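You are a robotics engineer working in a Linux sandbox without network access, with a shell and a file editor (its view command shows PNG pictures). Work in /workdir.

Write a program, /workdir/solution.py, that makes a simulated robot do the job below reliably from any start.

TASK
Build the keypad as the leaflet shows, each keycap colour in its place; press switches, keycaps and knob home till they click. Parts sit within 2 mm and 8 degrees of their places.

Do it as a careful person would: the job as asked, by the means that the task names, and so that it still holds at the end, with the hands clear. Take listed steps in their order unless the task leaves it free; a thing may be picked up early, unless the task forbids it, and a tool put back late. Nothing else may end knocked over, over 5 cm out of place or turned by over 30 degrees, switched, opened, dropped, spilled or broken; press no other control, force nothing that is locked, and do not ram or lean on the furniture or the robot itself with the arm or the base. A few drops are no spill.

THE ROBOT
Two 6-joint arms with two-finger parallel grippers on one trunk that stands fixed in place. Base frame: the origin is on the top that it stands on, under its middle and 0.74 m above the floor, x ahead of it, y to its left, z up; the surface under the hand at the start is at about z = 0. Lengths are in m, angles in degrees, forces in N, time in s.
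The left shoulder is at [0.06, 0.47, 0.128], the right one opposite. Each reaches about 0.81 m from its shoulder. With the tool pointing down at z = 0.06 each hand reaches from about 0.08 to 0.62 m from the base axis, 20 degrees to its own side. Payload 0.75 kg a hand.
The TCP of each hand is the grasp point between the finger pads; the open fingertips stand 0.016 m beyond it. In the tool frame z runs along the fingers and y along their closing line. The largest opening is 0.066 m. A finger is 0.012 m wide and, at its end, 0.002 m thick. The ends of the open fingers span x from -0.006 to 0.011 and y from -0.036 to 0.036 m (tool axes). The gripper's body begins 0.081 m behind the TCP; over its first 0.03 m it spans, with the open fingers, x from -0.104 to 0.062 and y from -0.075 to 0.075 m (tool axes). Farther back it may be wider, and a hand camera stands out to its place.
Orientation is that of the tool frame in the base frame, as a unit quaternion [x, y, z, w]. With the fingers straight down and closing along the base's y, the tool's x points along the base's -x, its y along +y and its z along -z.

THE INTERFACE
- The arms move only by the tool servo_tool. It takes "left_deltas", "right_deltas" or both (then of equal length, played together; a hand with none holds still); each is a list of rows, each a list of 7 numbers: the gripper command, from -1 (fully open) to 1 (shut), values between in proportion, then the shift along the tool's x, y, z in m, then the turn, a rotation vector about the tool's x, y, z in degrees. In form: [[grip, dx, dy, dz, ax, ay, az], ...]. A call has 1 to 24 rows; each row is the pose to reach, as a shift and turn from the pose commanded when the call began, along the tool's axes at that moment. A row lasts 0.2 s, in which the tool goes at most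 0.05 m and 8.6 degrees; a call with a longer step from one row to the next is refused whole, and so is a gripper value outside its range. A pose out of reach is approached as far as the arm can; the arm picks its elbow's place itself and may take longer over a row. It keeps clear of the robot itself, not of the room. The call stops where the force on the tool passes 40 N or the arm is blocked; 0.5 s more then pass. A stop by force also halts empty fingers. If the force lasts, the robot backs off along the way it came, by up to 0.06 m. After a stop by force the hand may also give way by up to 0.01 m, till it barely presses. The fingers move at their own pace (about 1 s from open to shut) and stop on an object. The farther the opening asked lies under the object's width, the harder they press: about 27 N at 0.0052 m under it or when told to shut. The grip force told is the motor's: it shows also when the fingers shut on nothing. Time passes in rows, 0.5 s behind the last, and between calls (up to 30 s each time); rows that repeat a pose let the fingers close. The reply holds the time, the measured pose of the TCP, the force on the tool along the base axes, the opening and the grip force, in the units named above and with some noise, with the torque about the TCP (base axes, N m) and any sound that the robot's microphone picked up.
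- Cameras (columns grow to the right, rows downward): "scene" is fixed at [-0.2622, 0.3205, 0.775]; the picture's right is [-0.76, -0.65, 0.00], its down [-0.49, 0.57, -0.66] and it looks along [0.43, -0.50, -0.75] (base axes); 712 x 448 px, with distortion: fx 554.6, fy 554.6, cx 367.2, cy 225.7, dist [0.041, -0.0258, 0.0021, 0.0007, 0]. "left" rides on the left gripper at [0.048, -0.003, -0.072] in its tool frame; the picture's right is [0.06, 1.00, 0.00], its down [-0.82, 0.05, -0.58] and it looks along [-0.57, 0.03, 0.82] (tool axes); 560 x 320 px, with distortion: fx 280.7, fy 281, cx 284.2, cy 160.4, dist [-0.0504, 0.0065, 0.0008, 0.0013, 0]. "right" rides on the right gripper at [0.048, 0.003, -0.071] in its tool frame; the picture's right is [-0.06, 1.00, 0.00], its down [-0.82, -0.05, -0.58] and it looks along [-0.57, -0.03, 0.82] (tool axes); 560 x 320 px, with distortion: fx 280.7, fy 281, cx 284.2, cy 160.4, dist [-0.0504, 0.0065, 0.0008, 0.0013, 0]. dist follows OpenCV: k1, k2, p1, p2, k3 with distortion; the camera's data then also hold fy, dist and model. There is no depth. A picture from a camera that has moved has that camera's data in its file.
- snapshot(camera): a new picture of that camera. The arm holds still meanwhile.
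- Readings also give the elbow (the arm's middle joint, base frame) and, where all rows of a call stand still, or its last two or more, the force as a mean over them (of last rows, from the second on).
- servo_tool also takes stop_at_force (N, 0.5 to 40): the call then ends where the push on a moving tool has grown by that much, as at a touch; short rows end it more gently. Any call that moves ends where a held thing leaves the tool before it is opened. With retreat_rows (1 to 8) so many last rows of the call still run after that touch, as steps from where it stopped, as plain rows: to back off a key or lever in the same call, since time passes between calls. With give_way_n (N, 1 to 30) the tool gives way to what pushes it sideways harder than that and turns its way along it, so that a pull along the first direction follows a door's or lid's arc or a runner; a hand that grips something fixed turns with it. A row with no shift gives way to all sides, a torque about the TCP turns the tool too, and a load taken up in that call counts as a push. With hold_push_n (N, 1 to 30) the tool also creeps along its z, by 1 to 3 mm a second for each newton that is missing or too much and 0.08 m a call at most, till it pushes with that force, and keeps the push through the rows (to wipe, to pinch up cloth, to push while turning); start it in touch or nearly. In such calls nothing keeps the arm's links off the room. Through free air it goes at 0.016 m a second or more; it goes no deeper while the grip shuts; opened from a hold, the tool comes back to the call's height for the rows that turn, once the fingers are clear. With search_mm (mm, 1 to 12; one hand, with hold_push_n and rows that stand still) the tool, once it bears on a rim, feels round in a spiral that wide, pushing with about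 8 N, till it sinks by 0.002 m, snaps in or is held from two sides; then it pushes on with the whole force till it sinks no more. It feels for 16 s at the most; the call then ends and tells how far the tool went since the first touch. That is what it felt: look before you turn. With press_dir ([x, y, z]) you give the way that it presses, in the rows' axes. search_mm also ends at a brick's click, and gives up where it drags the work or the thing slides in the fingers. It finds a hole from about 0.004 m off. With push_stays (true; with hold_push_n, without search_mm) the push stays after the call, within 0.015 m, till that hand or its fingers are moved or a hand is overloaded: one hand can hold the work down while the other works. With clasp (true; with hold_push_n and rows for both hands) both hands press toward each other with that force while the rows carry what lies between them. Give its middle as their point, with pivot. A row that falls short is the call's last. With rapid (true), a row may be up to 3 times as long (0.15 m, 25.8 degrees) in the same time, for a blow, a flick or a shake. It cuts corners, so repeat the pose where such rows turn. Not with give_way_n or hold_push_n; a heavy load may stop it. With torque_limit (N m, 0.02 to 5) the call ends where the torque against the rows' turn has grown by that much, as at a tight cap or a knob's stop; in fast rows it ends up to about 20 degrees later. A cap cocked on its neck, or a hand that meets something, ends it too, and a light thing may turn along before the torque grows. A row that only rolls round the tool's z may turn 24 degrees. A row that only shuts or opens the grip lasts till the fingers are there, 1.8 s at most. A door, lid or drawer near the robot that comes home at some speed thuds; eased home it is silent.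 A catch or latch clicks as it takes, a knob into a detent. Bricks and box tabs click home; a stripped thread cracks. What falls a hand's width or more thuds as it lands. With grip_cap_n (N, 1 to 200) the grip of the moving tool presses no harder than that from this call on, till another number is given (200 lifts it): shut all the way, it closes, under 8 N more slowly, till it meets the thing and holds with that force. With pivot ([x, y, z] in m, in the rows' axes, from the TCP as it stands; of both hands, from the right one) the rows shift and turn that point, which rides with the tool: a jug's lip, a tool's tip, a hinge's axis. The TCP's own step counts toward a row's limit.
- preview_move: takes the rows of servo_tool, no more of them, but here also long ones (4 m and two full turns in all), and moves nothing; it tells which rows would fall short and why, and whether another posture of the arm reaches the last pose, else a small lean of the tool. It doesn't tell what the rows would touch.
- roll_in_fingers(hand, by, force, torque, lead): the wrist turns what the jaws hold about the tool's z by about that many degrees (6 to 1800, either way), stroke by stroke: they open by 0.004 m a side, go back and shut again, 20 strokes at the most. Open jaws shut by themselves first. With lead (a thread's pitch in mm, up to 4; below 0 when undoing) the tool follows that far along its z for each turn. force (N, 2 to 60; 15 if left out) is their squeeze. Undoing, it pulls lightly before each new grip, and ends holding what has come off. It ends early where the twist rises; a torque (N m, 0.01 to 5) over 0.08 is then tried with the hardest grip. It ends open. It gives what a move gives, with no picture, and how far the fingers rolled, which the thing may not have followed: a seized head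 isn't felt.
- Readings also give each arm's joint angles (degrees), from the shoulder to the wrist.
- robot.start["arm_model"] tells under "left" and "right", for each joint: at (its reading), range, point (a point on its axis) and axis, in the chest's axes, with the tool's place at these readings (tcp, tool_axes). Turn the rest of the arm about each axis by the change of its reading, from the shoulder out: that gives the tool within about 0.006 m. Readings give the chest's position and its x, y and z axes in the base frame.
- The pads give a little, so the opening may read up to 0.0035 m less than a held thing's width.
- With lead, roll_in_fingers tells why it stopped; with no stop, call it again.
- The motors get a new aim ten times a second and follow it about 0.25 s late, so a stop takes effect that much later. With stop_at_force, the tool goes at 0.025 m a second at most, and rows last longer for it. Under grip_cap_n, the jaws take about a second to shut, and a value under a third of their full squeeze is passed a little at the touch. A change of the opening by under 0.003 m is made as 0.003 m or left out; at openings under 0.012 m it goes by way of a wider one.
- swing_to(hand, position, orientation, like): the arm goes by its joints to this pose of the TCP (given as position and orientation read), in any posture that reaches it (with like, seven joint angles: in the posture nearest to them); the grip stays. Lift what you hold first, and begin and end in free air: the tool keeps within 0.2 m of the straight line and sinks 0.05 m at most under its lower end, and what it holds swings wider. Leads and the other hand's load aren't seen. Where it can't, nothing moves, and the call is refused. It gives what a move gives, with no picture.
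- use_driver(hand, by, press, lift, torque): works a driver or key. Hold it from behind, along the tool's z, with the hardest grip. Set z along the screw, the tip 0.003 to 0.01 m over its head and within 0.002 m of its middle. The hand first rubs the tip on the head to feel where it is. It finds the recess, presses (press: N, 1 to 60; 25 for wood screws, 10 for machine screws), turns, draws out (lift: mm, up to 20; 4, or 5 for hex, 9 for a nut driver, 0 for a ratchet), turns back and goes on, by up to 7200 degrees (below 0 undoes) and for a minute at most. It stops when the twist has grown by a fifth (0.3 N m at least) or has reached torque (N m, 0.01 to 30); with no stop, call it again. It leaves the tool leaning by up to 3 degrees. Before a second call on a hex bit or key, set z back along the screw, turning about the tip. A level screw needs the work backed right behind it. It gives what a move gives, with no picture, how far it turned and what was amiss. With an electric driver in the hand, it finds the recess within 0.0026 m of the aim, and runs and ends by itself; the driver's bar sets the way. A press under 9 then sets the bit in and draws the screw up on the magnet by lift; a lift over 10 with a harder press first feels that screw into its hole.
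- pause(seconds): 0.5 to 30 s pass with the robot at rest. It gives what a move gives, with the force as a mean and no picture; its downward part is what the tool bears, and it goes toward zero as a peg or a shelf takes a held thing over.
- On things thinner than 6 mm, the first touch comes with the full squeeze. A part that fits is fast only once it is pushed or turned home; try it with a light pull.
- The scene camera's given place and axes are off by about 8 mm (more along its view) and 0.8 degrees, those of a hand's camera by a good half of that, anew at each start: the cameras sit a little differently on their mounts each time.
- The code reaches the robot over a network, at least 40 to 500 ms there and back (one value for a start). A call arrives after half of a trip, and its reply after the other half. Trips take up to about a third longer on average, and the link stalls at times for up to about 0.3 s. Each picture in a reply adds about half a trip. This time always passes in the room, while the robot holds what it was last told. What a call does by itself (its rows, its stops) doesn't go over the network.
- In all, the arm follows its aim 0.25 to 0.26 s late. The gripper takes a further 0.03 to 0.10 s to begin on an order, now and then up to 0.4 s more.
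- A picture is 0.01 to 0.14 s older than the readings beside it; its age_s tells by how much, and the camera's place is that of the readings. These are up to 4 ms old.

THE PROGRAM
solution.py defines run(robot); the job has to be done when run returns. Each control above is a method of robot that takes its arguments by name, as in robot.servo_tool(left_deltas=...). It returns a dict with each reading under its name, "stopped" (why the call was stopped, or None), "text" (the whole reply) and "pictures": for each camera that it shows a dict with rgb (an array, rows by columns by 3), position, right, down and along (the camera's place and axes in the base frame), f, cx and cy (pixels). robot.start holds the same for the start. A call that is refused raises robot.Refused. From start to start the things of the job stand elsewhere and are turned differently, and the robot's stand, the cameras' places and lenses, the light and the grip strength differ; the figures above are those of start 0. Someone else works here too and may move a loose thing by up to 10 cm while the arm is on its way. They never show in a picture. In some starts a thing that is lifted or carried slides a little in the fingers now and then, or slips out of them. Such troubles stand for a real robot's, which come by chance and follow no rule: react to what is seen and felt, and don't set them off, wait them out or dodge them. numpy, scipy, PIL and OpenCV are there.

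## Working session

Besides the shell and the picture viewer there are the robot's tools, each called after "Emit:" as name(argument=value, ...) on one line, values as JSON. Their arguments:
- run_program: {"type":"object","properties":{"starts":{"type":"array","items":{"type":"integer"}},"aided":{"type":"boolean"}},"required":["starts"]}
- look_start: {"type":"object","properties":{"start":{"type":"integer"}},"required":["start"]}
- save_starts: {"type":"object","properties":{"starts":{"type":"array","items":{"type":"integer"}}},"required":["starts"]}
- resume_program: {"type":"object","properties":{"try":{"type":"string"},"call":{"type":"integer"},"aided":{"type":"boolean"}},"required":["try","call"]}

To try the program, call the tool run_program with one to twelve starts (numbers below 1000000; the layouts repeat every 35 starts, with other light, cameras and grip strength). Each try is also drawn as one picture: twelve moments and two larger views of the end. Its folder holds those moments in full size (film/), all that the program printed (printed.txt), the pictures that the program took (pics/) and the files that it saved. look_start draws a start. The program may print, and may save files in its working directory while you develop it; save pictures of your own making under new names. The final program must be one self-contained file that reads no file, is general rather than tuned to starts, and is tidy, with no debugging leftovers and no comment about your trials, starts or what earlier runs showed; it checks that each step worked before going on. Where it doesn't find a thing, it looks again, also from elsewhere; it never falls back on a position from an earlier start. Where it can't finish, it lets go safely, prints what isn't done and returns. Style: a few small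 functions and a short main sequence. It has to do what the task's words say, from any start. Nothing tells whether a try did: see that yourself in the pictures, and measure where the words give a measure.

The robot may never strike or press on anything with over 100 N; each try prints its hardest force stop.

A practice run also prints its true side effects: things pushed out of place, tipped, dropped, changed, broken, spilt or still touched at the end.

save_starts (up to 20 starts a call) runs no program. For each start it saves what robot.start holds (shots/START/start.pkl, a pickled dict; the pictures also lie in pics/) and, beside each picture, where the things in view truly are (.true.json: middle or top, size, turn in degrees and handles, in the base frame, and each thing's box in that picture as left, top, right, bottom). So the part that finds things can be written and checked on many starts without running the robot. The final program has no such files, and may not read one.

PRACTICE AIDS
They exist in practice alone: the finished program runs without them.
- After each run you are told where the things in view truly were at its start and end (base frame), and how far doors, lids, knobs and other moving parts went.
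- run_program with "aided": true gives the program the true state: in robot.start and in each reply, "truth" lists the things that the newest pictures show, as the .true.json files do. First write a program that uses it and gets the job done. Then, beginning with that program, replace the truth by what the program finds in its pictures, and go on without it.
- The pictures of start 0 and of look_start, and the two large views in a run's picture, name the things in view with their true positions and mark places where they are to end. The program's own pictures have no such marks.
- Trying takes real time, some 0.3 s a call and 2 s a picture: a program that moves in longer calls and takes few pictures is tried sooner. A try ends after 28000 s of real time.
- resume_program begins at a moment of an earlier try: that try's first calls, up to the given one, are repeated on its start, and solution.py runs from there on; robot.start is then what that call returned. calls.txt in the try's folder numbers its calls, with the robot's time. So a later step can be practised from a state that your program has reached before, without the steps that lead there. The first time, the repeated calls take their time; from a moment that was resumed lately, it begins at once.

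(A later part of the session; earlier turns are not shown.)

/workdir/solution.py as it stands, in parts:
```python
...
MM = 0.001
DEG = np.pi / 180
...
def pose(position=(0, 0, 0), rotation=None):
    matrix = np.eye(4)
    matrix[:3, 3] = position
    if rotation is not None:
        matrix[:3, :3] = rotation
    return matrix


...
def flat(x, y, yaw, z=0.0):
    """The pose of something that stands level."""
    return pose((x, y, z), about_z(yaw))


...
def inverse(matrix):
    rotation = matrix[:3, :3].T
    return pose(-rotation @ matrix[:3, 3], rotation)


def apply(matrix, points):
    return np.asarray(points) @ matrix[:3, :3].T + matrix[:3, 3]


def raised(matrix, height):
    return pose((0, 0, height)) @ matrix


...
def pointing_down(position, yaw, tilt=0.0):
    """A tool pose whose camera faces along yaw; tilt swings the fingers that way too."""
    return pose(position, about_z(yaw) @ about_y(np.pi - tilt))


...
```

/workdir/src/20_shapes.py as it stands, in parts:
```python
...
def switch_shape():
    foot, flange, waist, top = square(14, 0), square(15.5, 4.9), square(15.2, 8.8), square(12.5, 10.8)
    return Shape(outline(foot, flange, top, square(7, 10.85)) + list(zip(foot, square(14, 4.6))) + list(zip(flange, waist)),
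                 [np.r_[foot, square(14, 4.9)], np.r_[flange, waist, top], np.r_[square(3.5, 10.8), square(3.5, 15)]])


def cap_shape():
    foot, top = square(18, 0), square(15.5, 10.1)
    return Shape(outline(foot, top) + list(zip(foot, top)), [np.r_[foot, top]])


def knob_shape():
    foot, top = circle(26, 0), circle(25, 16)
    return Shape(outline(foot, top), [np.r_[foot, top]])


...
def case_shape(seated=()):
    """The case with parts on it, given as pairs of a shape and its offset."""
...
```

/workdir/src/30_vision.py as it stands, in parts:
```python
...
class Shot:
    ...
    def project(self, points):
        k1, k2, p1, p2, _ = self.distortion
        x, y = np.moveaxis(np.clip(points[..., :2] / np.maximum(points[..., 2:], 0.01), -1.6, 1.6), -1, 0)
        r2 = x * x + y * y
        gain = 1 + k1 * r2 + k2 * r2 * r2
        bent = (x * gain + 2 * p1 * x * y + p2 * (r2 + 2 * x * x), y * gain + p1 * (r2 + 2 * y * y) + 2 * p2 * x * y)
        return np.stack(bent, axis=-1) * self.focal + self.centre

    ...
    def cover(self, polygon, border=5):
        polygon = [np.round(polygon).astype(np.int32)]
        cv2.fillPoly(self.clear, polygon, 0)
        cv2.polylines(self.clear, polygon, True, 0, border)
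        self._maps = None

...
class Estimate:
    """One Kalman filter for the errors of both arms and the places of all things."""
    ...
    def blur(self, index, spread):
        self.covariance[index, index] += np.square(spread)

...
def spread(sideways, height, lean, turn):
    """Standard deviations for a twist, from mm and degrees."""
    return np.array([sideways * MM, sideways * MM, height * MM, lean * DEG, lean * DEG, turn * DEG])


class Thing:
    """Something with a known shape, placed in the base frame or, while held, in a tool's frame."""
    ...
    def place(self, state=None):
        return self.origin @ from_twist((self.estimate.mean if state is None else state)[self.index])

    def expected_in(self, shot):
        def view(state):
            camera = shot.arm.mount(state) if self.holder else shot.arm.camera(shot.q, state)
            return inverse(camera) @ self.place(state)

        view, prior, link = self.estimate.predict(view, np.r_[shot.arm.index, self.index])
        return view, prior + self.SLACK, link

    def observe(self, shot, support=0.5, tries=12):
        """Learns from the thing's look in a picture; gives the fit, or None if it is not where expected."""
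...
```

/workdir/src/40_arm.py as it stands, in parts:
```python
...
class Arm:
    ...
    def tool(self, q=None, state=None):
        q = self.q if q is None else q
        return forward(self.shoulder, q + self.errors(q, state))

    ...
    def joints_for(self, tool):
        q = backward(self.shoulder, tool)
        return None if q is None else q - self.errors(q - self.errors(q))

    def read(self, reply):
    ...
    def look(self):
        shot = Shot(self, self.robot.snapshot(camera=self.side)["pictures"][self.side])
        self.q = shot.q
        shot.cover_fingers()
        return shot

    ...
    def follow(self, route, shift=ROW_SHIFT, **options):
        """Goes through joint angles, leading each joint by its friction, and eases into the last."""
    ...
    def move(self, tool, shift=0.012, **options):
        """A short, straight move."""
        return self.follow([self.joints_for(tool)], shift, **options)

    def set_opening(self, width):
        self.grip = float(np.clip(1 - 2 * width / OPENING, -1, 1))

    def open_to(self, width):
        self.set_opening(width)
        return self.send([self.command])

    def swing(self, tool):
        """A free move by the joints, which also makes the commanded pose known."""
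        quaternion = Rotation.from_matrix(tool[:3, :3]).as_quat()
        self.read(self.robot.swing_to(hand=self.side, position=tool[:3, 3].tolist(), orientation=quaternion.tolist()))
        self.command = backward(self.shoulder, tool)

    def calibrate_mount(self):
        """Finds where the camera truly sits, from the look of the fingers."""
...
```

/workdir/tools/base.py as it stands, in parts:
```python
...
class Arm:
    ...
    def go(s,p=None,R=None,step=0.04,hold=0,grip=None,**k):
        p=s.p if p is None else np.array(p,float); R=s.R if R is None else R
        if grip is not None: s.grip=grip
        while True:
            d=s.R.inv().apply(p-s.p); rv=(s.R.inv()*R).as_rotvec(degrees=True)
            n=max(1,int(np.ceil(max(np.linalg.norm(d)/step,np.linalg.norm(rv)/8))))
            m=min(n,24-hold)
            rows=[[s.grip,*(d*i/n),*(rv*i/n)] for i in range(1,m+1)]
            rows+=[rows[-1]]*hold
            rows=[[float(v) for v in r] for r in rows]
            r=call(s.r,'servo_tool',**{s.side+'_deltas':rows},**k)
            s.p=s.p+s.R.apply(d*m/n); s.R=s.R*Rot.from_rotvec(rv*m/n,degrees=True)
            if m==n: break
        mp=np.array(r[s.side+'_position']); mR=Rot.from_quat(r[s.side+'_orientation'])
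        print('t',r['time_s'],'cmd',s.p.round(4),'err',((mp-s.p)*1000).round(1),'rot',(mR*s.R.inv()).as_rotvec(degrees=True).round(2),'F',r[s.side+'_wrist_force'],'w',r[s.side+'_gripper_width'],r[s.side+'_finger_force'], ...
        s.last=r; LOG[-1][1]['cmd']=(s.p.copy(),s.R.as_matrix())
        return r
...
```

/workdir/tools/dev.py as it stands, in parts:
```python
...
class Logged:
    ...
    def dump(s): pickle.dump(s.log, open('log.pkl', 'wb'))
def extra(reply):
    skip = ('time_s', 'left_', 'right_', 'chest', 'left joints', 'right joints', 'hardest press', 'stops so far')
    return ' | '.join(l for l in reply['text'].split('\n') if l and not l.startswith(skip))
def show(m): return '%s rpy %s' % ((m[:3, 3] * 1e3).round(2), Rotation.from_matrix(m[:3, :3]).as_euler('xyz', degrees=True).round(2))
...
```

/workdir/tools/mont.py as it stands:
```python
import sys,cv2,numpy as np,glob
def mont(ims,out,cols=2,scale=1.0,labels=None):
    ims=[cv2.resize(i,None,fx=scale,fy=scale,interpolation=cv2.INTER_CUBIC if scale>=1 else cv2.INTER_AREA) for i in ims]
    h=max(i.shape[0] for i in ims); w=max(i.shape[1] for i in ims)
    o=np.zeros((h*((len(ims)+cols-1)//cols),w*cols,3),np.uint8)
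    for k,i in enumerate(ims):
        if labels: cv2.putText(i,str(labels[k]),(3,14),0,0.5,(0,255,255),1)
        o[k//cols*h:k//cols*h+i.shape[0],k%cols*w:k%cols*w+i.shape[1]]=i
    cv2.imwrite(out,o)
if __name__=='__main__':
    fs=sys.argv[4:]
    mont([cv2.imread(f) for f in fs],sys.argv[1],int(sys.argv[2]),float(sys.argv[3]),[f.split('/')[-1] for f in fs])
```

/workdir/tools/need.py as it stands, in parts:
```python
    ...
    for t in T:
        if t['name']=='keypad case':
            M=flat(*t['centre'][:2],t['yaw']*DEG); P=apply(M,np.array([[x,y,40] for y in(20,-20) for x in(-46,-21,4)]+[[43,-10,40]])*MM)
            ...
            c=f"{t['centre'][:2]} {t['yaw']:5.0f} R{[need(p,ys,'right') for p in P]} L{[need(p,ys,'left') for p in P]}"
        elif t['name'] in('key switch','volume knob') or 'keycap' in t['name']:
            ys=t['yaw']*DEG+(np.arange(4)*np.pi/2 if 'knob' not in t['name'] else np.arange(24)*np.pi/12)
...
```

View /workdir/out/m.png

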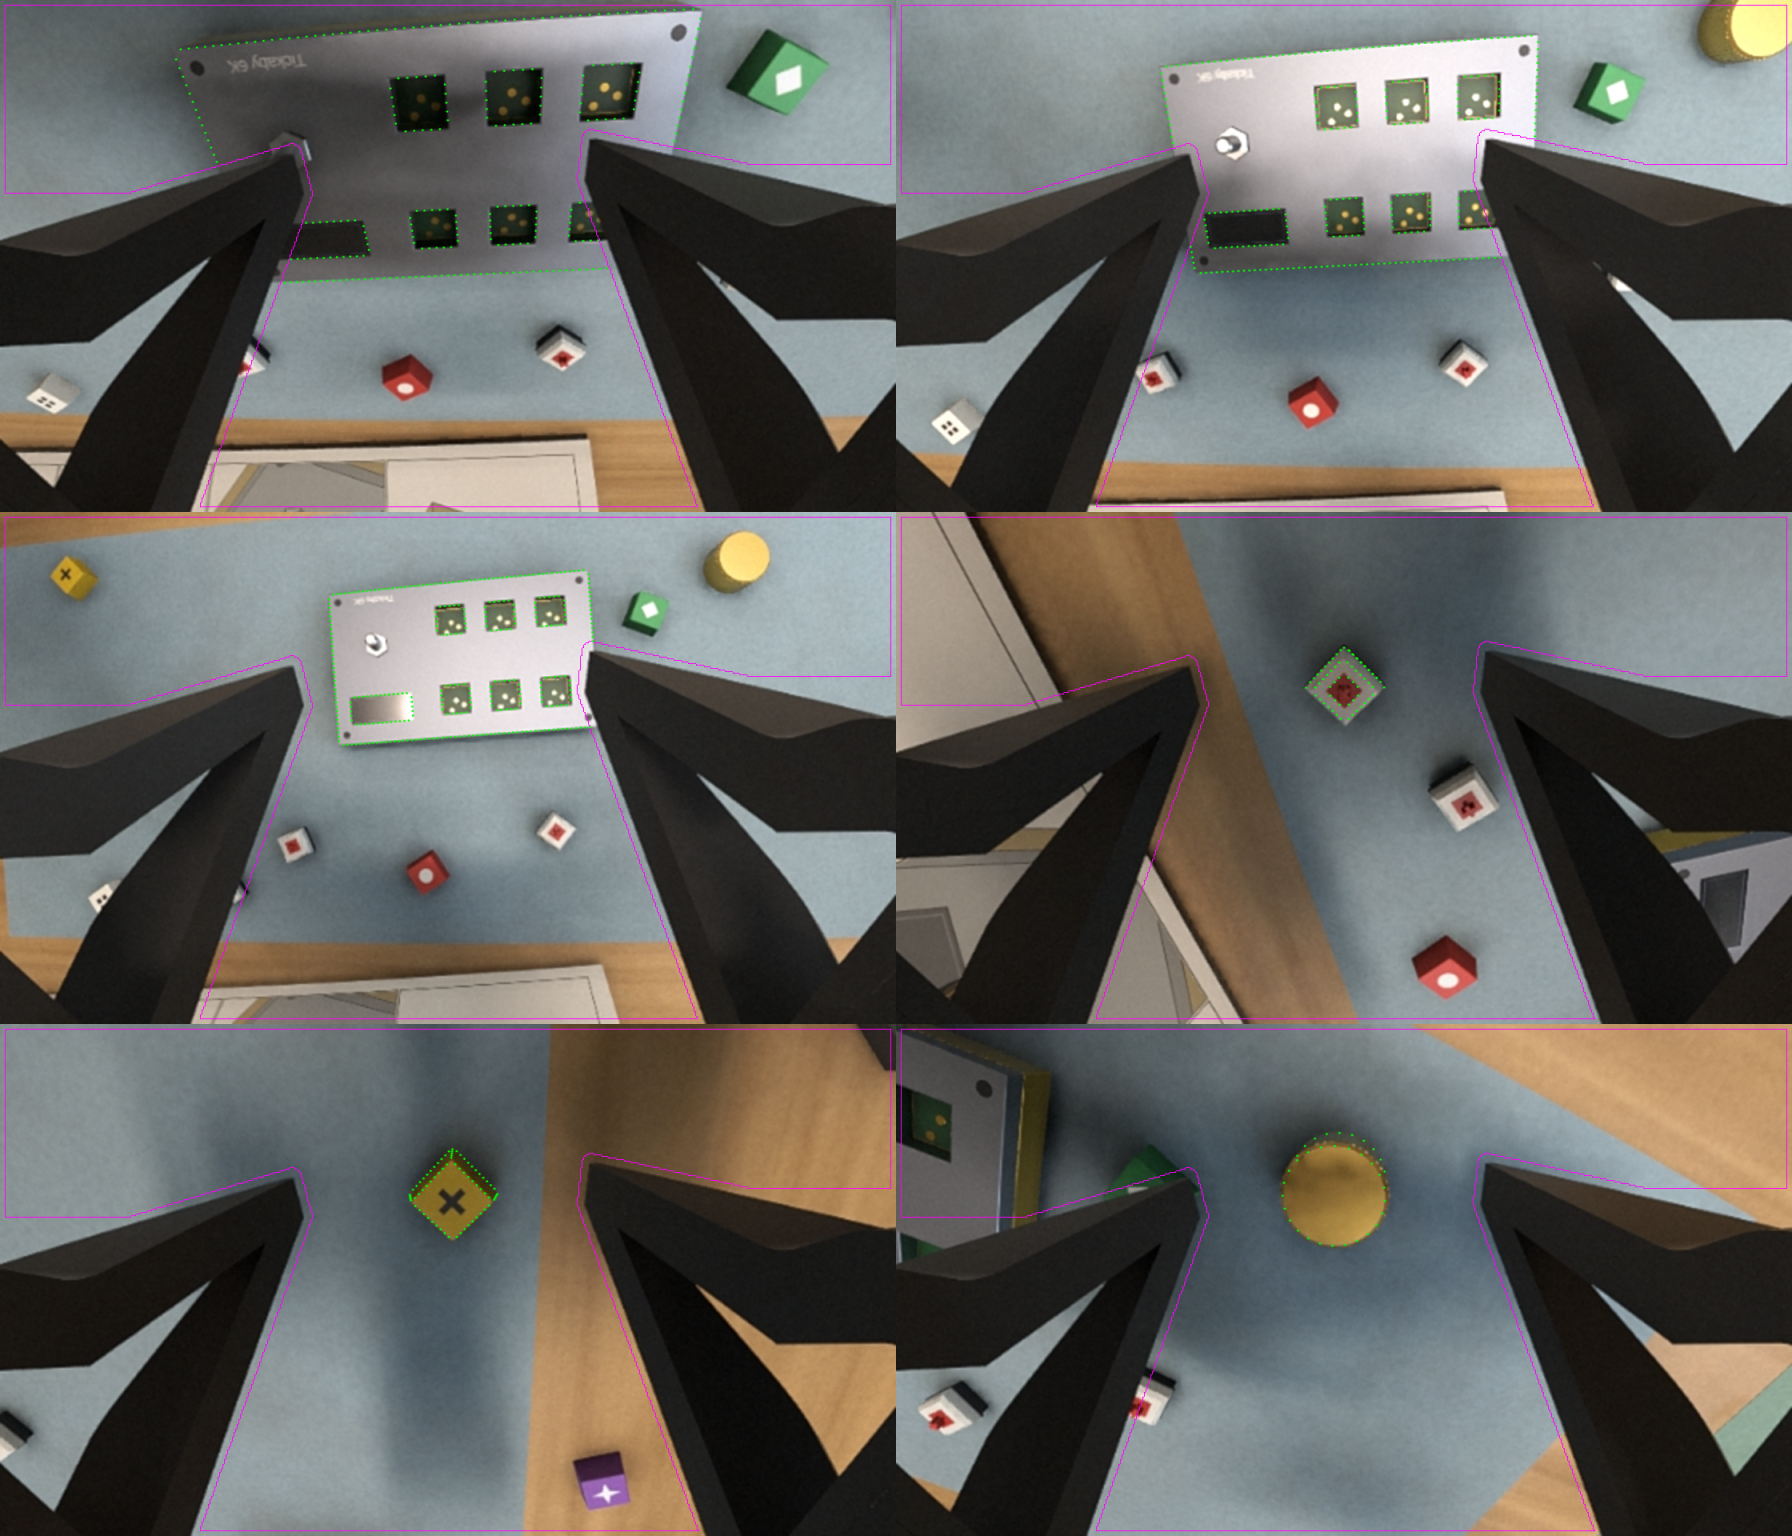

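```bash
cd /workdir; cat > tools/build.sh <<'E'
#!/bin/bash
# usage: build.sh [dev tail]
cd /workdir
if [ -z "$1" ]; then cat src/*.py > solution.py; else cat src/*.py tools/dev.py "$@" > solution.py; fi
python -c "import ast;ast.parse(open('solution.py').read())" && wc -l solution.py
E
chmod +x tools/build.sh; cat > tools/x1.py <<'E'
def travel(arm, tool, z=0.09):
    up = arm.tool(); up = raised(up, max(0, z - up[2, 3])); over = raised(tool, max(0, z - tool[2, 3]))
    return arm.follow([arm.joints_for(t) for t in (up, over, tool)])
def tip_pose(point, yaw, tilt=0):
    t = pointing_down(point, yaw, tilt); t[:3, 3] -= t[:3, :3] @ TIPS; return t
def truth_of(robot):
    return robot.last.get('truth') or []
def report(tag, arm, r):
    print('%6.1f' % r['time_s'], tag, 'F', arm.force, 'w', arm.width, r[arm.side + '_finger_force'], extra(r))
def experiment(robot):
    import json
    est = Estimate(); arm = Arm(robot, 'right', est); left = Arm(robot, 'left', est)
    left.swing(pointing_down((.36, .47, .25), 0)); arm.swing(pointing_down((.3, -.22, .16), .8)); arm.calibrate_mount()
    robot.snapshot(camera='scene'); T = truth_of(robot)
    c = [t for t in T if t['name'] == 'keypad case'][0]
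    case = Thing(est, case_shape()); case.put(flat(*c['centre'][:2], c['yaw'] * DEG), spread(10, .5, .05, 3))
    az = np.arctan2(c['centre'][1] + .47, c['centre'][0] - .06)
    for yaw, z, tilt in ((0, .1, 0), (80, .08, -10), (150, .1, 10), (40, .07, 10), (-60, .1, -10), (-140, .08, 0)):
        y = az + yaw * DEG; p = case.place()[:3, 3] + [.02 * np.cos(y), .02 * np.sin(y), z]
        travel(arm, tip_pose(p, y, tilt * DEG)); f = case.observe(arm.look(), tries=30)
        print('cal', f and (round(f.support, 2), f.twist * [1e3, 1e3, 1e3, 57, 57, 57]), est.mean[arm.index[:9]] / DEG)
        if not f:
            c = [t for t in truth_of(robot) if t['name'] == 'keypad case'][0]; case.put(flat(*c['centre'][:2], c['yaw'] * DEG), spread(10, .5, .05, 3))
    def ok(t): 
        q = arm.joints_for(raised(t, .05)); return q is not None and q[0] < 74 * DEG and q[1] > -14 * DEG and q[2] > .5 and t[0, 3] < .37
    seated = []; n = 0
    jobs = [(t, switch_shape(), 5.8, 0.) for t in T if t['name'] == 'key switch' and ok(pointing_down(t['centre'], 0))][:3]
    sw = len(jobs)
    jobs += [(t, cap_shape(), 2.5, 0.) for t in T if 'keycap' in t['name'] and ok(pointing_down(t['centre'], 0))][:min(2, sw)]
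    jobs += [(t, knob_shape(), 5, 0.) for t in T if 'knob' in t['name'] and ok(pointing_down(t['centre'], 0))]
    for n, (t, shape, gz, _) in enumerate(jobs):
        print('=====', t['name'], t['centre'])
        part = Thing(est, shape); part.put(flat(*t['centre'][:2], t['yaw'] * DEG), spread(5, .2, .1, 3))
        size = t['size'][0]
        k = min(range(4), key=lambda k: abs(arm.joints_for(pointing_down(t['centre'], t['yaw'] * DEG + k * np.pi / 2))[5]))
        grasp = tip_pose((0, 0, gz * MM), k * np.pi / 2)
        arm.set_opening(size + .016)
        travel(arm, raised(part.place() @ grasp, .04)); f = part.observe(arm.look())
        if not f: print('lost'); continue
        arm.move(raised(part.place() @ grasp, .012)); f = part.observe(arm.look())
        arm.move(part.place() @ grasp); print('grasp err', show(inverse(part.place() @ grasp) @ arm.tool()))
        held = inverse(arm.tool()) @ part.place()
        report('close', arm, arm.open_to(0))
        part.put(held, spread(1.5, 1, 2, 2), arm); f = part.observe(arm.look()); print('held', f and f.support, show(inverse(part.place()) @ pose(TIPS)))
        if n < sw: xy, z, depth = SOCKETS[n], PLATE, 4.6
        elif 'cap' in t['name']: xy, z, depth = SOCKETS[n - sw], PLATE + 10.2, 4
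        else: xy, z, depth = SHAFT, 32, 10
        def goal(turn, h): return case.place() @ flat(xy[0] * MM, xy[1] * MM, turn, (z + h) * MM) @ inverse(part.place())
        turns = [j * np.pi / 2 for j in range(4)]
        turns = [a for a in turns if abs((inverse(case.place()) @ goal(a, 0))[1, 1]) > .9]
        turn = min(turns, key=lambda a: abs(arm.joints_for(goal(a, 0))[5]))
        def sight(tag):
            s = arm.look(); est.blur(part.index, spread(.1, .1, .2, .2)); f = part.observe(s)
            s.cover(cv2.convexHull(s.project(apply(part.expected_in(s)[0], np.vstack(shape.solids) * MM)).astype(np.float32))[:, 0])
            g = case.observe(s)
            rel = inverse(case.place() @ flat(xy[0] * MM, xy[1] * MM, turn, z * MM)) @ arm.tool() @ part.place()
            print(robot.n, tag, f and round(f.support, 2), g and round(g.support, 2), 'rel', show(rel), 'in hand', show(inverse(part.place()) @ pose(TIPS)))
            return rel
        travel(arm, goal(turn, 25)); sight('high')
        arm.move(goal(turn, 8)); sight('mid')
        arm.move(goal(turn, 3)); sight('low')
        arm.move(goal(turn, 1.5)); sight('low')
        for h in (-1, -3, -6, -9, -13, -17, -22):
            r = arm.move(goal(turn, h), shift=.002, stop_at_force=25); report('push %d' % h, arm, r); sight('')
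            if 'click' in r['text'] or r['stopped']: break
        report('open', arm, arm.open_to(size + .008))
        arm.move(raised(arm.tool(), .03)); s = arm.look(); print([(u['name'], u['centre'], u['yaw'], u['tilt']) for u in truth_of(robot) if np.linalg.norm(np.subtract(u['centre'][:2], c['centre'][:2])) < .07])
        if n < sw: seated.append((shape, (*xy, PLATE - 4.7)))
        else: seated.append((shape, (*xy, z - depth)))
        case.shape = case_shape(seated); est.blur(case.index, spread(.5, 0, 0, .5)); f = case.observe(s); print('case', f and f.support, show(case.place()))
def run(robot):
    robot = Logged(robot)
    try: experiment(robot)
    finally: robot.dump()
E
tools/build.sh tools/x1.py
```

```text
693 solution.py
```

Emit:
run_program(starts=[4,10], aided=true)

```text
start 4: the program ran to its end; ended at 79 s after 56 calls; force stops 0; side effects: none; picture: runs/010_start4/film.png
truly, at the start (base frame, m): keypad case middle [0.245, -0.143, 0.016], turned -174.0 degrees; key switch middle [0.145, -0.132, 0.008], turned 104.0 degrees; red keycap middle [0.371, -0.085, 0.005], turned 107.0 degrees; key switch middle [0.442, -0.039, 0.008], turned -109.0 degrees; yellow keycap middle [0.386, -0.3, 0.005], turned 136.0 degrees; key switch middle [0.332, 0.159, 0.008], turned 39.0 degrees; green keycap middle [0.236, -0.267, 0.005], turned 65.0 degrees; key switch middle [0.318, 0.067, 0.008], turned 138.0 degrees; blue keycap middle [0.346, -0.157, 0.005], turned -160.0 degrees; key switch middle [0.178, -0.009, 0.008], turned 60.0 degrees; white keycap middle [0.367, -0.236, 0.005], turned -140.0 degrees; key switch middle [0.256, -0.042, 0.008], turned -96.0 degrees; purple keycap middle [0.445, -0.288, 0.005],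 turned 18.0 degrees; volume knob middle [0.379, -0.426, 0.008], turned 175.0 degrees; red power module middle [0.273, 0.26, 0.008], turned -96.0 degrees; blue timer module middle [0.333, 0.26, 0.006], turned -82.0 degrees
truly, at the end (base frame, m): keypad case middle [0.245, -0.143, 0.016], turned -174.0 degrees; key switch middle [0.145, -0.132, 0.008], turned 104.0 degrees; red keycap middle [0.371, -0.085, 0.005], turned 107.0 degrees; key switch middle [0.442, -0.039, 0.008], turned -109.0 degrees; yellow keycap middle [0.386, -0.3, 0.005], turned 136.0 degrees; key switch middle [0.332, 0.159, 0.008], turned 39.0 degrees; green keycap middle [0.293, -0.156, 0.023], turned 6.0 degrees; key switch middle [0.318, 0.067, 0.008], turned 138.0 degrees; blue keycap middle [0.346, -0.157, 0.005], turned -160.0 degrees; key switch middle [0.178, -0.009, 0.008], turned 60.0 degrees; white keycap middle [0.367, -0.236, 0.005], turned -140.0 degrees; key switch middle [0.347, -0.014, 0.008], turned -94.0 degrees; purple keycap middle [0.445, -0.288, 0.005], turned 18.0 degrees; volume knob middle [0.379, -0.426, 0.008], turned 175.0 degrees; gold cover plate middle [0.423, 0.51, 0.014], turned -88.0 degrees; cover rest middle [0.423, 0.51, 0.006], turned -90.0 degrees
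  0.2 , -0.29,  0.  ])) [ 0.48  0.39 -0.65 -2.61  0.13  3.62  0.09 -1.42  0.08]
cal (np.float64(0.8), array([ 0.23,  0.66,  0.6 ,  0.21, -0.07,  0.19])) [ 0.5   0.24 -0.42 -2.56 -0.12  3.57  1.11 -1.4   0.2 ]
cal (np.float64(0.91), array([ 0.11, -0.69,  0.68, -0.09,  0.02,  0.05])) [ 0.45  0.19 -0.22 -2.58 -0.17  3.62  0.31 -1.27  0.25]
===== key switch [0.256, -0.042, 0.008]
lost
===== green keycap [0.236, -0.267, 0.005]
grasp err [-1.13 -0.63 -1.27] rpy [ 0.   -0.32 -0.02]
  49.9 close F [2.5 2.5 9.8] w 0.0157 32.6 
held 0.813953488372093 [ 0.54 -0.41  4.1 ] rpy [-179.03    0.69  178.63]
33 high 0.93 0.79 rel [-1.95 -1.11 26.13] rpy [-0.13 -0.17 -0.29] in hand [ 0.41 -0.33  4.3 ] rpy [-179.12    0.4   178.97]
35 mid 0.84 0.82 rel [-1.27 -0.01  4.96] rpy [ 0.24 -0.07 -0.44] in hand [ 0.37 -0.29  4.45] rpy [-178.9     0.37  179.1 ]
37 low 0.81 0.73 rel [-0.48 -0.45  2.47] rpy [-0.06  0.04 -0.28] in hand [ 0.31 -0.25  4.58] rpy [-178.88    0.32  179.23]
39 low 0.9 0.74 rel [ 0.08 -0.07  1.54] rpy [ 0.    0.08 -0.33] in hand [ 0.26 -0.24  4.68] rpy [-178.89    0.45  179.31]
  61.2 push -1 F [1.8 0.  5.6] w 0.0157 33.1 
41  0.88 0.76 rel [ 0.18 -0.15 -0.21] rpy [ 0.07  0.03 -0.22] in hand [ 0.22 -0.24  4.76] rpy [-178.87    0.58  179.38]
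  63.2 push -3 F [ 0.3 -1.   4.3] w 0.0157 32.6 
43  0.83 0.77 rel [ 0.05 -0.18 -2.06] rpy [ 0.13  0.08 -0.25] in hand [ 0.21 -0.24  4.81] rpy [-178.78    0.62  179.45]
  65.3 push -6 F [1.8 1.4 6.2] w 0.0157 33.0 
45  0.78 0.72 rel [ 0.51  0.29 -4.75] rpy [ 0.15  0.01 -0.23] in hand [ 0.1  -0.22  4.93] rpy [-178.78    0.6   179.47]
  67.5 push -9 F [2.3 1.5 5.5] w 0.0157 33.1 
47  0.76 0.71 rel [ 0.12  0.27 -8.46] rpy [ 0.18  0.07 -0.28] in hand [ 0.14 -0.21  4.92] rpy [-178.74    0.63  179.57]
  69.7 push -13 F [ 1.1 -0.7 10.4] w 0.0157 33.2 
49  0.76 0.74 rel [ -0.02   0.21 -11.32] rpy [ 0.2  -0.03  0.07] in hand [ 0.14 -0.21  4.91] rpy [-178.68    0.64  179.66]
  71.9 push -17 F [-4.  -5.4 15.6] w 0.0157 33.0 
51  0.78 0.67 rel [  0.1    0.38 -11.43] rpy [ 0.34 -0.05  0.07] in hand [ 0.14 -0.19  4.89] rpy [-178.61    0.67  179.67]
  74.6 push -22 F [-1.2 -3.1 28.4] w 0.0157 33.2 
53  0.83 0.68 rel [  0.69   0.85 -11.28] rpy [ 0.35 -0.47  0.25] in hand [ 0.16 -0.17  4.86] rpy [-178.57    0.64  179.76]
  77.1 open F [0.5 0.4 0.9] w 0.0258 0.0 
[('keypad case', [0.245, -0.143, 0.016], -174.0, 0), ('green keycap', [0.293, -0.156, 0.023], 6.0, 0)]
case 0.5133333333333333 [ 246.79 -145.29   -0.03] rpy [  -0.01   -0.01 -174.55]

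start 10: the program ran to its end; ended at 250 s after 180 calls; force stops 0; side effects: none; picture: runs/010_start10/film.png
truly, at the start (base frame, m): keypad case middle [0.276, -0.117, 0.016], turned 20.0 degrees; key switch middle [0.38, -0.088, 0.008], turned -156.0 degrees; red keycap middle [0.285, -0.373, 0.005], turned 144.0 degrees; key switch middle [0.317, 0.031, 0.008], turned -173.0 degrees; yellow keycap middle [0.272, -0.457, 0.005], turned -30.0 degrees; key switch middle [0.467, -0.051, 0.008], turned -112.0 degrees; green keycap middle [0.418, -0.138, 0.005], turned -105.0 degrees; key switch middle [0.251, -0.014, 0.008], turned 37.0 degrees; blue keycap middle [0.319, -0.218, 0.005], turned -91.0 degrees; key switch middle [0.144, 0.053, 0.008], turned -106.0 degrees; white keycap middle [0.145, -0.214, 0.005], turned -141.0 degrees; key switch middle [0.326, -0.026, 0.008], turned 39.0 degrees; purple keycap middle [0.469, -0.212, 0.005], turned 16.0 degrees; volume knob middle [0.387, 0.016, 0.008], turned 62.0 degrees; blue timer module middle [0.333, 0.26, 0.006], turned -82.0 degrees; red power module middle [0.273, 0.26, 0.008], turned -96.0 degrees
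truly, at the end (base frame, m): keypad case middle [0.276, -0.117, 0.016], turned 20.0 degrees; key switch middle [0.38, -0.088, 0.008], turned -156.0 degrees; red keycap middle [0.225, -0.114, 0.025], turned 139.0 degrees; key switch middle [0.228, -0.098, 0.026], turned 101.0 degrees; yellow keycap middle [0.272, -0.457, 0.005], turned -30.0 degrees; key switch middle [0.467, -0.051, 0.008], turned -112.0 degrees; green keycap middle [0.418, -0.138, 0.005], turned -105.0 degrees; key switch middle [0.249, -0.105, 0.021], turned 20.0 degrees; blue keycap middle [0.249, -0.105, 0.03], turned -160.0 degrees; key switch middle [0.144, 0.053, 0.008], turned -106.0 degrees; white keycap middle [0.145, -0.214, 0.005], turned -141.0 degrees; key switch middle [0.273, -0.097, 0.022], turned 19.0 degrees; purple keycap middle [0.469, -0.212, 0.005], turned 16.0 degrees; volume knob middle [0.387, 0.016, 0.008], turned 62.0 degrees; black sleeve middle [0.388, 0.335, 0.01], turned 90.0 degrees; round buzzer middle [0.333, 0.335, 0.006], turned -90.0 degrees
0, 0), ('key switch', [0.249, -0.105, 0.022], 19.0, 0), ('key switch', [0.273, -0.097, 0.022], 19.0, 0)]
case 0.78125 [ 275.12 -118.89    0.52] rpy [ 0.    0.   19.85]
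===== blue keycap [0.319, -0.218, 0.005]
grasp err [-0.29  0.84 -1.03] rpy [ 0.18 -0.25 -0.08]
 217.6 close F [-2.9 -2.6  4.2] w 0.0164 33.3 
held 0.8787878787878788 [ 1.72 -0.23  3.07] rpy [-178.98   -0.21    1.31]
157 high 0.94 0.75 rel [-1.38  0.55 24.98] rpy [0.32 0.35 0.22] in hand [ 1.7  -0.25  3.06] rpy [-179.11   -0.38    1.06]
159 mid 0.88 0.69 rel [-0.1  -0.7   8.21] rpy [ 0.39 -0.14  0.17] in hand [ 1.67 -0.21  3.04] rpy [-179.34   -0.36    0.99]
161 low 1.0 0.68 rel [0.76 0.03 2.05] rpy [-0.06 -0.22 -0.14] in hand [ 1.68 -0.1   3.  ] rpy [-179.17   -0.33    0.99]
163 low 1.0 0.68 rel [0.37 0.06 1.8 ] rpy [ 0.27  0.07 -0.06] in hand [ 1.7  -0.07  3.  ] rpy [-179.35   -0.31    1.02]
 230.1 push -1 F [0.8 3.3 6.1] w 0.0163 33.1 
165  0.91 0.65 rel [ 0.05  0.08 -1.29] rpy [ 0.38  0.21 -0.1 ] in hand [ 1.72 -0.03  3.04] rpy [-179.61   -0.2     1.07]
 232.0 push -3 F [-0.4  3.1  8.7] w 0.0163 32.9 
167  0.84 0.68 rel [-0.71 -0.48 -2.35] rpy [-0.01  0.2  -0.1 ] in hand [ 1.71 -0.03  3.03] rpy [-179.61   -0.1     1.04]
 234.2 push -6 F [ 3.8  8.4 15.1] w 0.0163 33.1 heard: snap
169  0.83 0.71 rel [-0.96 -0.39 -3.63] rpy [-0.11  0.22 -0.09] in hand [ 1.68 -0.07  2.98] rpy [-179.67   -0.01    0.96]
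 236.5 push -9 F [ 0.   0.9 17.2] w 0.0163 32.3 
171  0.83 0.67 rel [-1.21 -0.33 -3.67] rpy [-0.29  0.28 -0.04] in hand [ 1.68 -0.08  2.95] rpy [-179.68    0.1     0.9 ]
 239.2 push -13 F [ 1.5  1.8 22.2] w 0.0163 32.6 heard: snap
173  0.8 0.67 rel [-0.93 -0.06 -4.69] rpy [-0.4   0.33 -0.01] in hand [ 1.66 -0.08  2.91] rpy [-179.74    0.23    0.88]
 242.4 push -17 F [-3.5 -6.9 23.5] w 0.0164 33.2 
175  0.77 0.67 rel [-0.9  -0.08 -4.79] rpy [-0.76  0.8   0.11] in hand [ 1.65 -0.07  2.84] rpy [-179.62    0.29    0.84]
 246.5 push -22 F [-1.4 -5.7 27.7] w 0.0166 32.8 
177  0.7 0.64 rel [-1.93 -0.07 -6.14] rpy [-0.83  1.26  0.07] in hand [ 1.73 -0.02  2.62] rpy [-179.56    0.35    0.84]
 248.2 open F [-1.7 -5.6 18.9] w 0.0257 0.0 
[('keypad case', [0.276, -0.117, 0.016], 20.0, 0), ('red keycap', [0.225, -0.114, 0.025], 139.0, 62), ('key switch', [0.228, -0.098, 0.026], 101.0, 0), ('key switch', [0.249, -0.105, 0.021], 20.0, 0), ('blue keycap', [0.249, -0.105, 0.03], -160.0, 0), ('key switch', [0.273, -0.097, 0.022], 19.0, 0)]
case 0.7210031347962382 [ 275.25 -118.5     0.52] rpy [-0.   -0.01 19.82]
```

```bash
cd /workdir; cut -c1-230 runs/010_start10/printed.txt | head -130
```

```text
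cal (np.float64(0.93), array([-2.91,  8.63,  0.3 ,  1.  ,  0.43, -5.78])) [ 0.18 -0.01  0.09 -1.1   0.2  -2.23 -0.    0.    0.  ]
cal (np.float64(0.91), array([-1.53, -1.8 , -1.37,  1.31, -0.24,  0.09])) [ 0.11 -0.05  0.1  -1.89  0.98 -4.59 -0.04  1.31  0.64]
cal (np.float64(0.95), array([ 0.29, -0.08,  0.05, -0.  , -0.01, -0.05])) [ 0.08 -0.05  0.12 -1.9   0.99 -4.69 -0.06  1.43  0.51]
cal (np.float64(0.96), array([-0.68, -0.14,  0.82,  0.11,  0.13,  0.13])) [ 0.1   0.11  0.16 -1.94  0.91 -4.85 -1.81  1.32 -0.14]
cal (np.float64(0.9), array([-0.48, -0.08, -0.61, -0.12,  0.2 ,  0.09])) [ 0.04  0.06  0.24 -1.96  0.84 -4.92 -2.88  1.23 -0.1 ]
cal (np.float64(0.85), array([-0.09,  0.11, -0.65,  0.05, -0.16, -0.08])) [ 0.09 -0.03  0.2  -1.96  0.95 -4.93 -1.95  1.22  0.01]
===== key switch [0.317, 0.031, 0.008]
grasp err [ 0.89 -0.39  1.87] rpy [0.08 0.05 0.17]
  47.9 close F [ 8.1 15.4  9.5] w 0.0145 33.1 
held 0.95 [-0.04  0.72  2.64] rpy [-179.56    0.33   90.34]
31 high 0.95 0.96 rel [-0.49  0.1  25.96] rpy [-0.23  0.19  0.32] in hand [0.   0.57 2.33] rpy [-179.78    0.06   90.38]
33 mid 0.85 0.94 rel [-0.68  0.15  8.97] rpy [-0.35  0.28 -0.7 ] in hand [0.03 0.53 2.14] rpy [179.99  -0.27  90.45]
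35 low 0.92 0.93 rel [-0.39  0.44  2.77] rpy [ 0.19  0.19 -0.27] in hand [0.09 0.56 2.26] rpy [179.68  -0.21  90.54]
37 low 0.88 0.95 rel [-0.47  0.31  1.35] rpy [ 0.04  0.51 -0.31] in hand [0.14 0.64 2.34] rpy [179.32  -0.36  90.58]
  60.9 push -1 F [1.6 4.1 4.8] w 0.0145 33.1 
39  0.9 0.96 rel [ 0.15 -0.47 -1.58] rpy [-0.32  0.07 -0.25] in hand [0.15 0.64 2.39] rpy [179.26  -0.31  90.58]
  62.8 push -3 F [ 1.6  3.4 11.4] w 0.0145 32.9 
41  0.75 0.94 rel [ 0.57 -0.89 -1.73] rpy [-0.18 -0.34 -0.28] in hand [0.16 0.69 2.46] rpy [179.19  -0.34  90.57]
  65.1 push -6 F [ 2.1  2.8 18.1] w 0.0145 33.2 
43  0.98 0.94 rel [ 0.86 -1.08 -1.81] rpy [-0.43 -0.06 -0.26] in hand [0.22 0.72 2.51] rpy [178.78  -0.4   90.68]
  67.7 push -9 F [ 1.6  4.2 20.1] w 0.0145 32.9 
45  0.9 0.92 rel [ 2.   -2.15 -1.8 ] rpy [-0.74 -0.91 -0.37] in hand [0.22 0.69 2.5 ] rpy [178.75  -0.3   90.75]
  70.8 push -13 F [ 0.6  0.4 25.1] w 0.0145 32.8 
47  1.0 0.94 rel [ 3.23 -3.33 -1.79] rpy [-1.26 -1.2   0.25] in hand [0.22 0.68 2.52] rpy [178.79  -0.23  90.74]
  74.5 push -17 F [-2.  -5.8 27.6] w 0.0145 32.8 
49  1.0 0.96 rel [ 4.07 -4.38 -1.78] rpy [-1.59 -1.61 -0.15] in hand [0.22 0.68 2.54] rpy [178.8   -0.15  90.73]
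  79.0 push -22 F [-1.6 -7.2 34.4] w 0.0145 32.4 
51  0.9 0.94 rel [ 5.21 -5.53 -1.75] rpy [-2.12 -1.89  0.27] in hand [0.21 0.66 2.53] rpy [178.82  -0.08  90.72]
  80.7 open F [-2.5  0.  30.9] w 0.0239 0.0 
[('keypad case', [0.276, -0.117, 0.016], 20.0, 0), ('key switch', [0.228, -0.108, 0.026], 111.0, 0)]
case 0.8371212121212122 [ 275.35 -120.23    0.05] rpy [-0.    0.   20.06]
===== key switch [0.251, -0.014, 0.008]
grasp err [ 0.15  0.83 -0.67] rpy [ 0.2   0.13 -0.09]
  91.0 close F [0.8 3.9 6.7] w 0.0145 32.9 
held 0.9069767441860465 [-1.08 -0.07  5.4 ] rpy [-178.71   -0.55 -178.94]
63 high 0.93 0.85 rel [ 1.05 -0.09 25.69] rpy [ 0.42 -0.33 -0.01] in hand [-1.06 -0.07  5.28] rpy [-178.62   -0.64 -179.  ]
65 mid 0.81 0.81 rel [1.06 0.06 8.48] rpy [ 0.38 -0.29  0.14] in hand [-1.09 -0.09  5.26] rpy [-178.47   -0.89 -179.14]
67 low 0.91 0.83 rel [0.02 0.42 2.47] rpy [0.44 0.19 0.48] in hand [-1.15 -0.11  5.46] rpy [-178.12   -0.72 -179.37]
69 low 0.88 0.84 rel [-0.78  0.08  0.27] rpy [0.06 0.22 0.19] in hand [-1.18 -0.13  5.6 ] rpy [-177.86   -0.56 -179.53]
 101.9 push -1 F [0.9 3.4 5.4] w 0.0145 33.4 
71  0.89 0.86 rel [-0.38  0.78 -0.88] rpy [0.22 0.17 0.23] in hand [-1.22 -0.11  5.72] rpy [-177.9    -0.42 -179.57]
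 104.0 push -3 F [ 1.6  3.2 10.8] w 0.0145 33.1 
73  0.91 0.84 rel [-0.19  0.5  -1.81] rpy [0.19 0.23 0.28] in hand [-1.27 -0.1   5.82] rpy [-177.92   -0.34 -179.6 ]
 106.3 push -6 F [ 3.   5.  14.7] w 0.0145 33.0 
75  0.67 0.84 rel [ 0.13  0.91 -2.35] rpy [0.41 0.27 0.43] in hand [-1.48 -0.05  5.72] rpy [-177.8    -0.1  -179.71]
 108.9 push -9 F [ 1.3 -0.3 18. ] w 0.0145 33.4 
77  0.61 0.85 rel [ 0.85  0.5  -2.76] rpy [ 0.3  -0.09  0.1 ] in hand [-1.73  0.02  5.57] rpy [-177.74    0.28 -179.74]
 111.8 push -13 F [ 1.2  0.4 24.7] w 0.0145 33.1 
79  0.62 0.84 rel [ 1.44  0.49 -2.9 ] rpy [0.43 0.   0.06] in hand [-1.91  0.05  5.46] rpy [-177.74    0.64 -179.77]
 115.4 push -17 F [ 1.2 -0.7 27.6] w 0.0145 32.5 
81  None 0.83 rel [ 2.33  0.26 -4.39] rpy [ 0.43 -0.76 -0.09] in hand [-1.91  0.05  5.46] rpy [-177.74    0.63 -179.77]
 119.4 push -22 F [-2.  -8.7 33.6] w 0.0145 32.6 
83  None 0.84 rel [ 2.58  0.21 -4.52] rpy [ 0.67 -1.01  0.06] in hand [-1.91  0.05  5.46] rpy [-177.74    0.63 -179.77]
 121.3 open F [-0.8 -8.5 31.4] w 0.0228 0.1 
[('keypad case', [0.276, -0.117, 0.016], 20.0, 0), ('key switch', [0.227, -0.108, 0.026], 111.0, 0), ('key switch', [0.249, -0.106, 0.022], 19.0, 0)]
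case 0.7894736842105263 [ 274.92 -119.81    0.07] rpy [-0.    0.   20.03]
===== key switch [0.326, -0.026, 0.008]
grasp err [-0.07  0.67 -0.13] rpy [-0.01 -0.01  0.13]
 131.6 close F [2.9 3.4 8.3] w 0.0145 32.8 
held 0.8222222222222222 [-0.74  0.08  5.19] rpy [-179.2    -0.85 -179.6 ]
95 high 0.76 0.9 rel [-0.04 -0.26 23.83] rpy [ 0.83 -0.23  0.38] in hand [-0.74 -0.03  5.15] rpy [-178.24   -1.3   179.98]
97 mid 0.69 0.82 rel [-1.22 -0.35  7.27] rpy [0.33 0.43 0.35] in hand [-0.78 -0.06  5.33] rpy [-177.9    -1.17  179.7 ]
99 low 0.73 0.86 rel [-0.18  0.15  3.56] rpy [ 0.27 -0.04 -0.06] in hand [-0.79 -0.05  5.44] rpy [-177.78   -0.91  179.64]
101 low 0.8 0.86 rel [-0.42  0.99  1.27] rpy [ 0.07  0.31 -0.04] in hand [-0.77 -0.06  5.49] rpy [-177.74   -0.62  179.65]
 143.2 push -1 F [6.  9.6 6.2] w 0.0145 32.6 
103  0.89 0.86 rel [-0.89 -0.5  -1.54] rpy [0.01 0.42 0.11] in hand [-0.77 -0.06  5.55] rpy [-177.63   -0.34  179.64]
 145.3 push -3 F [ 4.7  7.7 13. ] w 0.0145 33.1 
105  0.96 0.88 rel [-0.78 -0.36 -1.88] rpy [0.24 0.59 0.2 ] in hand [-0.79 -0.07  5.6 ] rpy [-177.45   -0.05  179.6 ]
 147.6 push -6 F [ 2.2  3.8 14.4] w 0.0145 33.2 
107  0.67 0.88 rel [-0.16 -0.21 -2.35] rpy [0.21 0.43 0.33] in hand [-0.97 -0.03  5.61] rpy [-177.32    0.24  179.56]
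 150.2 push -9 F [ 3.5  4.4 16.8] w 0.0145 33.1 
109  None 0.88 rel [ 0.7  -0.06 -3.38] rpy [0.39 0.05 0.41] in hand [-0.97 -0.03  5.61] rpy [-177.32    0.24  179.56]
 153.1 push -13 F [ 3.1  3.  20.6] w 0.0144 33.0 
111  None 0.87 rel [ 1.2   0.02 -4.24] rpy [ 0.21 -0.48  0.31] in hand [-0.97 -0.03  5.61] rpy [-177.32    0.24  179.56]
 156.3 push -17 F [-1.9 -1.5 24.8] w 0.0144 33.5 
113  None 0.92 rel [ 1.49  0.11 -4.46] rpy [ 0.43 -0.74  0.32] in hand [-0.97 -0.03  5.61] rpy [-177.32    0.24  179.56]
 160.3 push -22 F [-0.9 -3.7 34.1] w 0.0144 33.6 
115  None 0.91 rel [ 1.78  0.27 -4.47] rpy [ 0.59 -0.9   0.35] in hand [-0.97 -0.03  5.61] rpy [-177.32    0.24  179.56]
 162.1 open F [ 0.5 -4.3 33.2] w 0.0228 0.1 
[('keypad case', [0.276, -0.117, 0.016], 20.0, 0), ('key switch', [0.227, -0.108, 0.026], 111.0, 0), ('key switch', [0.249, -0.105, 0.022], 19.0, 0), ('key switch', [0.273, -0.097, 0.022], 19.0, 0)]
case 0.8636363636363636 [ 274.79 -119.44    0.08] rpy [-0.    0.   19.99]
===== red keycap [0.285, -0.373, 0.005]
grasp err [0.4  0.51 0.24] rpy [-0.09 -0.1  -0.13]
 173.7 close F [1.  0.  4.7] w 0.0163 32.6 
held 1.0 [0.03 1.06 2.46] rpy [179.77  -0.72  90.66]
127 high 0.94 0.85 rel [-0.86  0.76 24.5 ] rpy [0.14 0.04 0.2 ] in hand [0.14 1.16 2.66] rpy [179.88  -0.62  90.54]
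129 mid 1.0 0.85 rel [ 0.4  -0.38  7.37] rpy [ 0.15 -0.01  0.11] in hand [0.12 1.06 2.55] rpy [179.85  -0.45  90.4 ]
131 low 1.0 0.82 rel [-0.05 -0.01  4.97] rpy [0.19 0.01 0.14] in hand [0.1  1.03 2.49] rpy [179.8   -0.4   90.37]
133 low 1.0 0.82 rel [ 0.73 -0.57  5.08] rpy [ 0.   -0.14 -0.07] in hand [0.08 1.01 2.46] rpy [179.76  -0.38  90.36]
 186.7 push -1 F [ 1.5  3.3 21.4] w 0.0163 33.1 
135  1.0 0.79 rel [ 1.5  -1.49  4.63] rpy [-0.81 -0.86 -0.11] in hand [0.08 1.   2.45] rpy [179.7   -0.35  90.41]
 189.5 push -3 F [ -5.2 -10.2  13.2] w 0.0163 32.7 
137  1.0 0.82 rel [ 1.58 -1.49  4.66] rpy [-0.93 -0.77 -0.06] in hand [0.09 0.99 2.43] rpy [179.69  -0.35  90.42]
 192.4 push -6 F [-1.  -2.5 28.3] w 0.0164 33.3 
139  1.0 0.81 rel [ 1.94 -1.96  4.34] rpy [-1.03 -1.51 -0.03] in hand [0.1  1.02 2.37] rpy [179.89  -0.33  90.49]
 196.0 push -9 F [ -5.6 -11.9  24.3] w 0.0165 33.1 
141  0.97 0.8 rel [ 3.69 -3.37  4.27] rpy [-1.59 -1.8  -0.25] in hand [0.11 1.02 2.3 ] rpy [-179.97   -0.29   90.61]
 200.1 push -13 F [-4.  -6.3 32.5] w 0.0165 33.2 
143  1.0 0.79 rel [ 3.86 -3.8   4.26] rpy [-1.95 -1.98 -0.02] in hand [0.15 1.   2.18] rpy [-179.86   -0.2    90.68]
 204.5 push -17 F [-1.  -0.4  1. ] w 0.0166 32.9 stopped in row 11 (right hand): the force on the tool changed by as much as was asked; the commanded pose now lies on the row's line, as far along as the tool got
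145  0.85 0.81 rel [ 5.33 -4.58  4.57] rpy [-2.31 -2.55  0.11] in hand [0.2  0.94 2.03] rpy [-179.78   -0.14   90.75]
 206.2 open F [-0.4  0.1 -0.3] w 0.0266 0.2 
[('keypad case', [0.276, -0.117, 0.016], 20.0, 0), ('red keycap', [0.227, -0.117, 0.027], 135.0, 69), ('key switch', [0.229, -0.102, 0.026], 108.0, 0), ('key switch', [0.249, -0.105, 0.022], 19.0, 0), ('key switch', [0.273, -0.097
case 0.78125 [ 275.12 -118.89    0.52] rpy [ 0.    0.   19.85]
===== blue keycap [0.319, -0.218, 0.005]
grasp err [-0.29  0.84 -1.03] rpy [ 0.18 -0.25 -0.08]
 217.6 close F [-2.9 -2.6  4.2] w 0.0164 33.3 
held 0.8787878787878788 [ 1.72 -0.23  3.07] rpy [-178.98   -0.21    1.31]
157 high 0.94 0.75 rel [-1.38  0.55 24.98] rpy [0.32 0.35 0.22] in hand [ 1.7  -0.25  3.06] rpy [-179.11   -0.38    1.06]
159 mid 0.88 0.69 rel [-0.1  -0.7   8.21] rpy [ 0.39 -0.14  0.17] in hand [ 1.67 -0.21  3.04] rpy [-179.34   -0.36    0.99]
161 low 1.0 0.68 rel [0.76 0.03 2.05] rpy [-0.06 -0.22 -0.14] in hand [ 1.68 -0.1   3.  ] rpy [-179.17   -0.33    0.99]
163 low 1.0 0.68 rel [0.37 0.06 1.8 ] rpy [ 0.27  0.07 -0.06] in hand [ 1.7  -0.07  3.  ] rpy [-179.35   -0.31    1.02]
 230.1 push -1 F [0.8 3.3 6.1] w 0.0163 33.1 
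165  0.91 0.65 rel [ 0.05  0.08 -1.29] rpy [ 0.38  0.21 -0.1 ] in hand [ 1.72 -0.03  3.04] rpy [-179.61   -0.2     1.07]
 232.0 push -3 F [-0.4  3.1  8.7] w 0.0163 32.9 
167  0.84 0.68 rel [-0.71 -0.48 -2.35] rpy [-0.01  0.2  -0.1 ] in hand [ 1.71 -0.03  3.03] rpy [-179.61   -0.1     1.04]
 234.2 push -6 F [ 3.8  8.4 15.1] w 0.0163 33.1 heard: snap
169  0.83 0.71 rel [-0.96 -0.39 -3.63] rpy [-0.11  0.22 -0.09] in hand [ 1.68 -0.07  2.98] rpy [-179.67   -0.01    0.96]
 236.5 push -9 F [ 0.   0.9 17.2] w 0.0163 32.3 
171  0.83 0.67 rel [-1.21 -0.33 -3.67] rpy [-0.29  0.28 -0.04] in hand [ 1.68 -0.08  2.95] rpy [-179.68    0.1     0.9 ]
 239.2 push -13 F [ 1.5  1.8 22.2] w 0.0163 32.6 heard: snap
173  0.8 0.67 rel [-0.93 -0.06 -4.69] rpy [-0.4   0.33 -0.01] in hand [ 1.66 -0.08  2.91] rpy [-179.74    0.23    0.88]
 242.4 push -17 F [-3.5 -6.9 23.5] w 0.0164 33.2 
175  0.77 0.67 rel [-0.9  -0.08 -4.79] rpy [-0.76  0.8   0.11] in hand [ 1.65 -0.07  2.84] rpy [-179.62    0.29    0.84]
 246.5 push -22 F [-1.4 -5.7 27.7] w 0.0166 32.8 
177  0.7 0.64 rel [-1.93 -0.07 -6.14] rpy [-0.83  1.26  0.07] in hand [ 1.73 -0.02  2.62] rpy [-179.56    0.35    0.84]
 248.2 open F [-1.7 -5.6 18.9] w 0.0257 0.0 
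[('keypad case', [0.276, -0.117, 0.016], 20.0, 0), ('red keycap', [0.225, -0.114, 0.025], 139.0, 62), ('key switch', [0.228, -0.098, 0.026], 101.0, 0), ('key switch', [0.249, -0.105, 0.021], 20.0, 0), ('blue keycap', [0.249, -0.10
case 0.7210031347962382 [ 275.25 -118.5     0.52] rpy [-0.   -0.01 19.82]
```

```bash
cd /workdir; cat > tools/lg.py <<'E'
import pickle,cv2,numpy as np,sys,glob
sys.path.insert(0,'/workdir/tools')
from mont import mont
def load(run):
    L=pickle.load(open(glob.glob(f'/workdir/runs/{run}*/log.pkl')[0] if '/' not in run else run,'rb')); return L
def rgb(p): return cv2.imdecode(p['rgb'],1) if p['rgb'].ndim<3 else p['rgb']
def numbered(L):
    out={};n=0
    for name,k,r in L[1:]:
        if isinstance(r,tuple): continue
        n+=1; out[n]=(name,k,r)
    return out
def pic(N,n): return rgb(list(N[n][2]['pictures'].values())[0])[:,:,::-1].copy()
if __name__=='__main__':
    # run cols scale crop(x0,y0,x1,y1|all) numbers...
    N=numbered(load(sys.argv[1])); c=[0,0,800,500] if sys.argv[4]=='all' else list(map(int,sys.argv[4].split(','))); ns=[]
    for a in sys.argv[5:]:
        ns+=[n for n in range(int(a.split('-')[0]),int(a.split('-')[-1])+1) if n in N and N[n][0]=='snapshot']
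    mont([pic(N,n)[c[1]:c[3],c[0]:c[2]].copy() for n in ns],'/workdir/out/m.png',int(sys.argv[2]),float(sys.argv[3]),ns)
E
python tools/lg.py 010_start10 4 4.5 225,45,325,135 37-43 51 67-83 99-103
```

```text
(no output)
```

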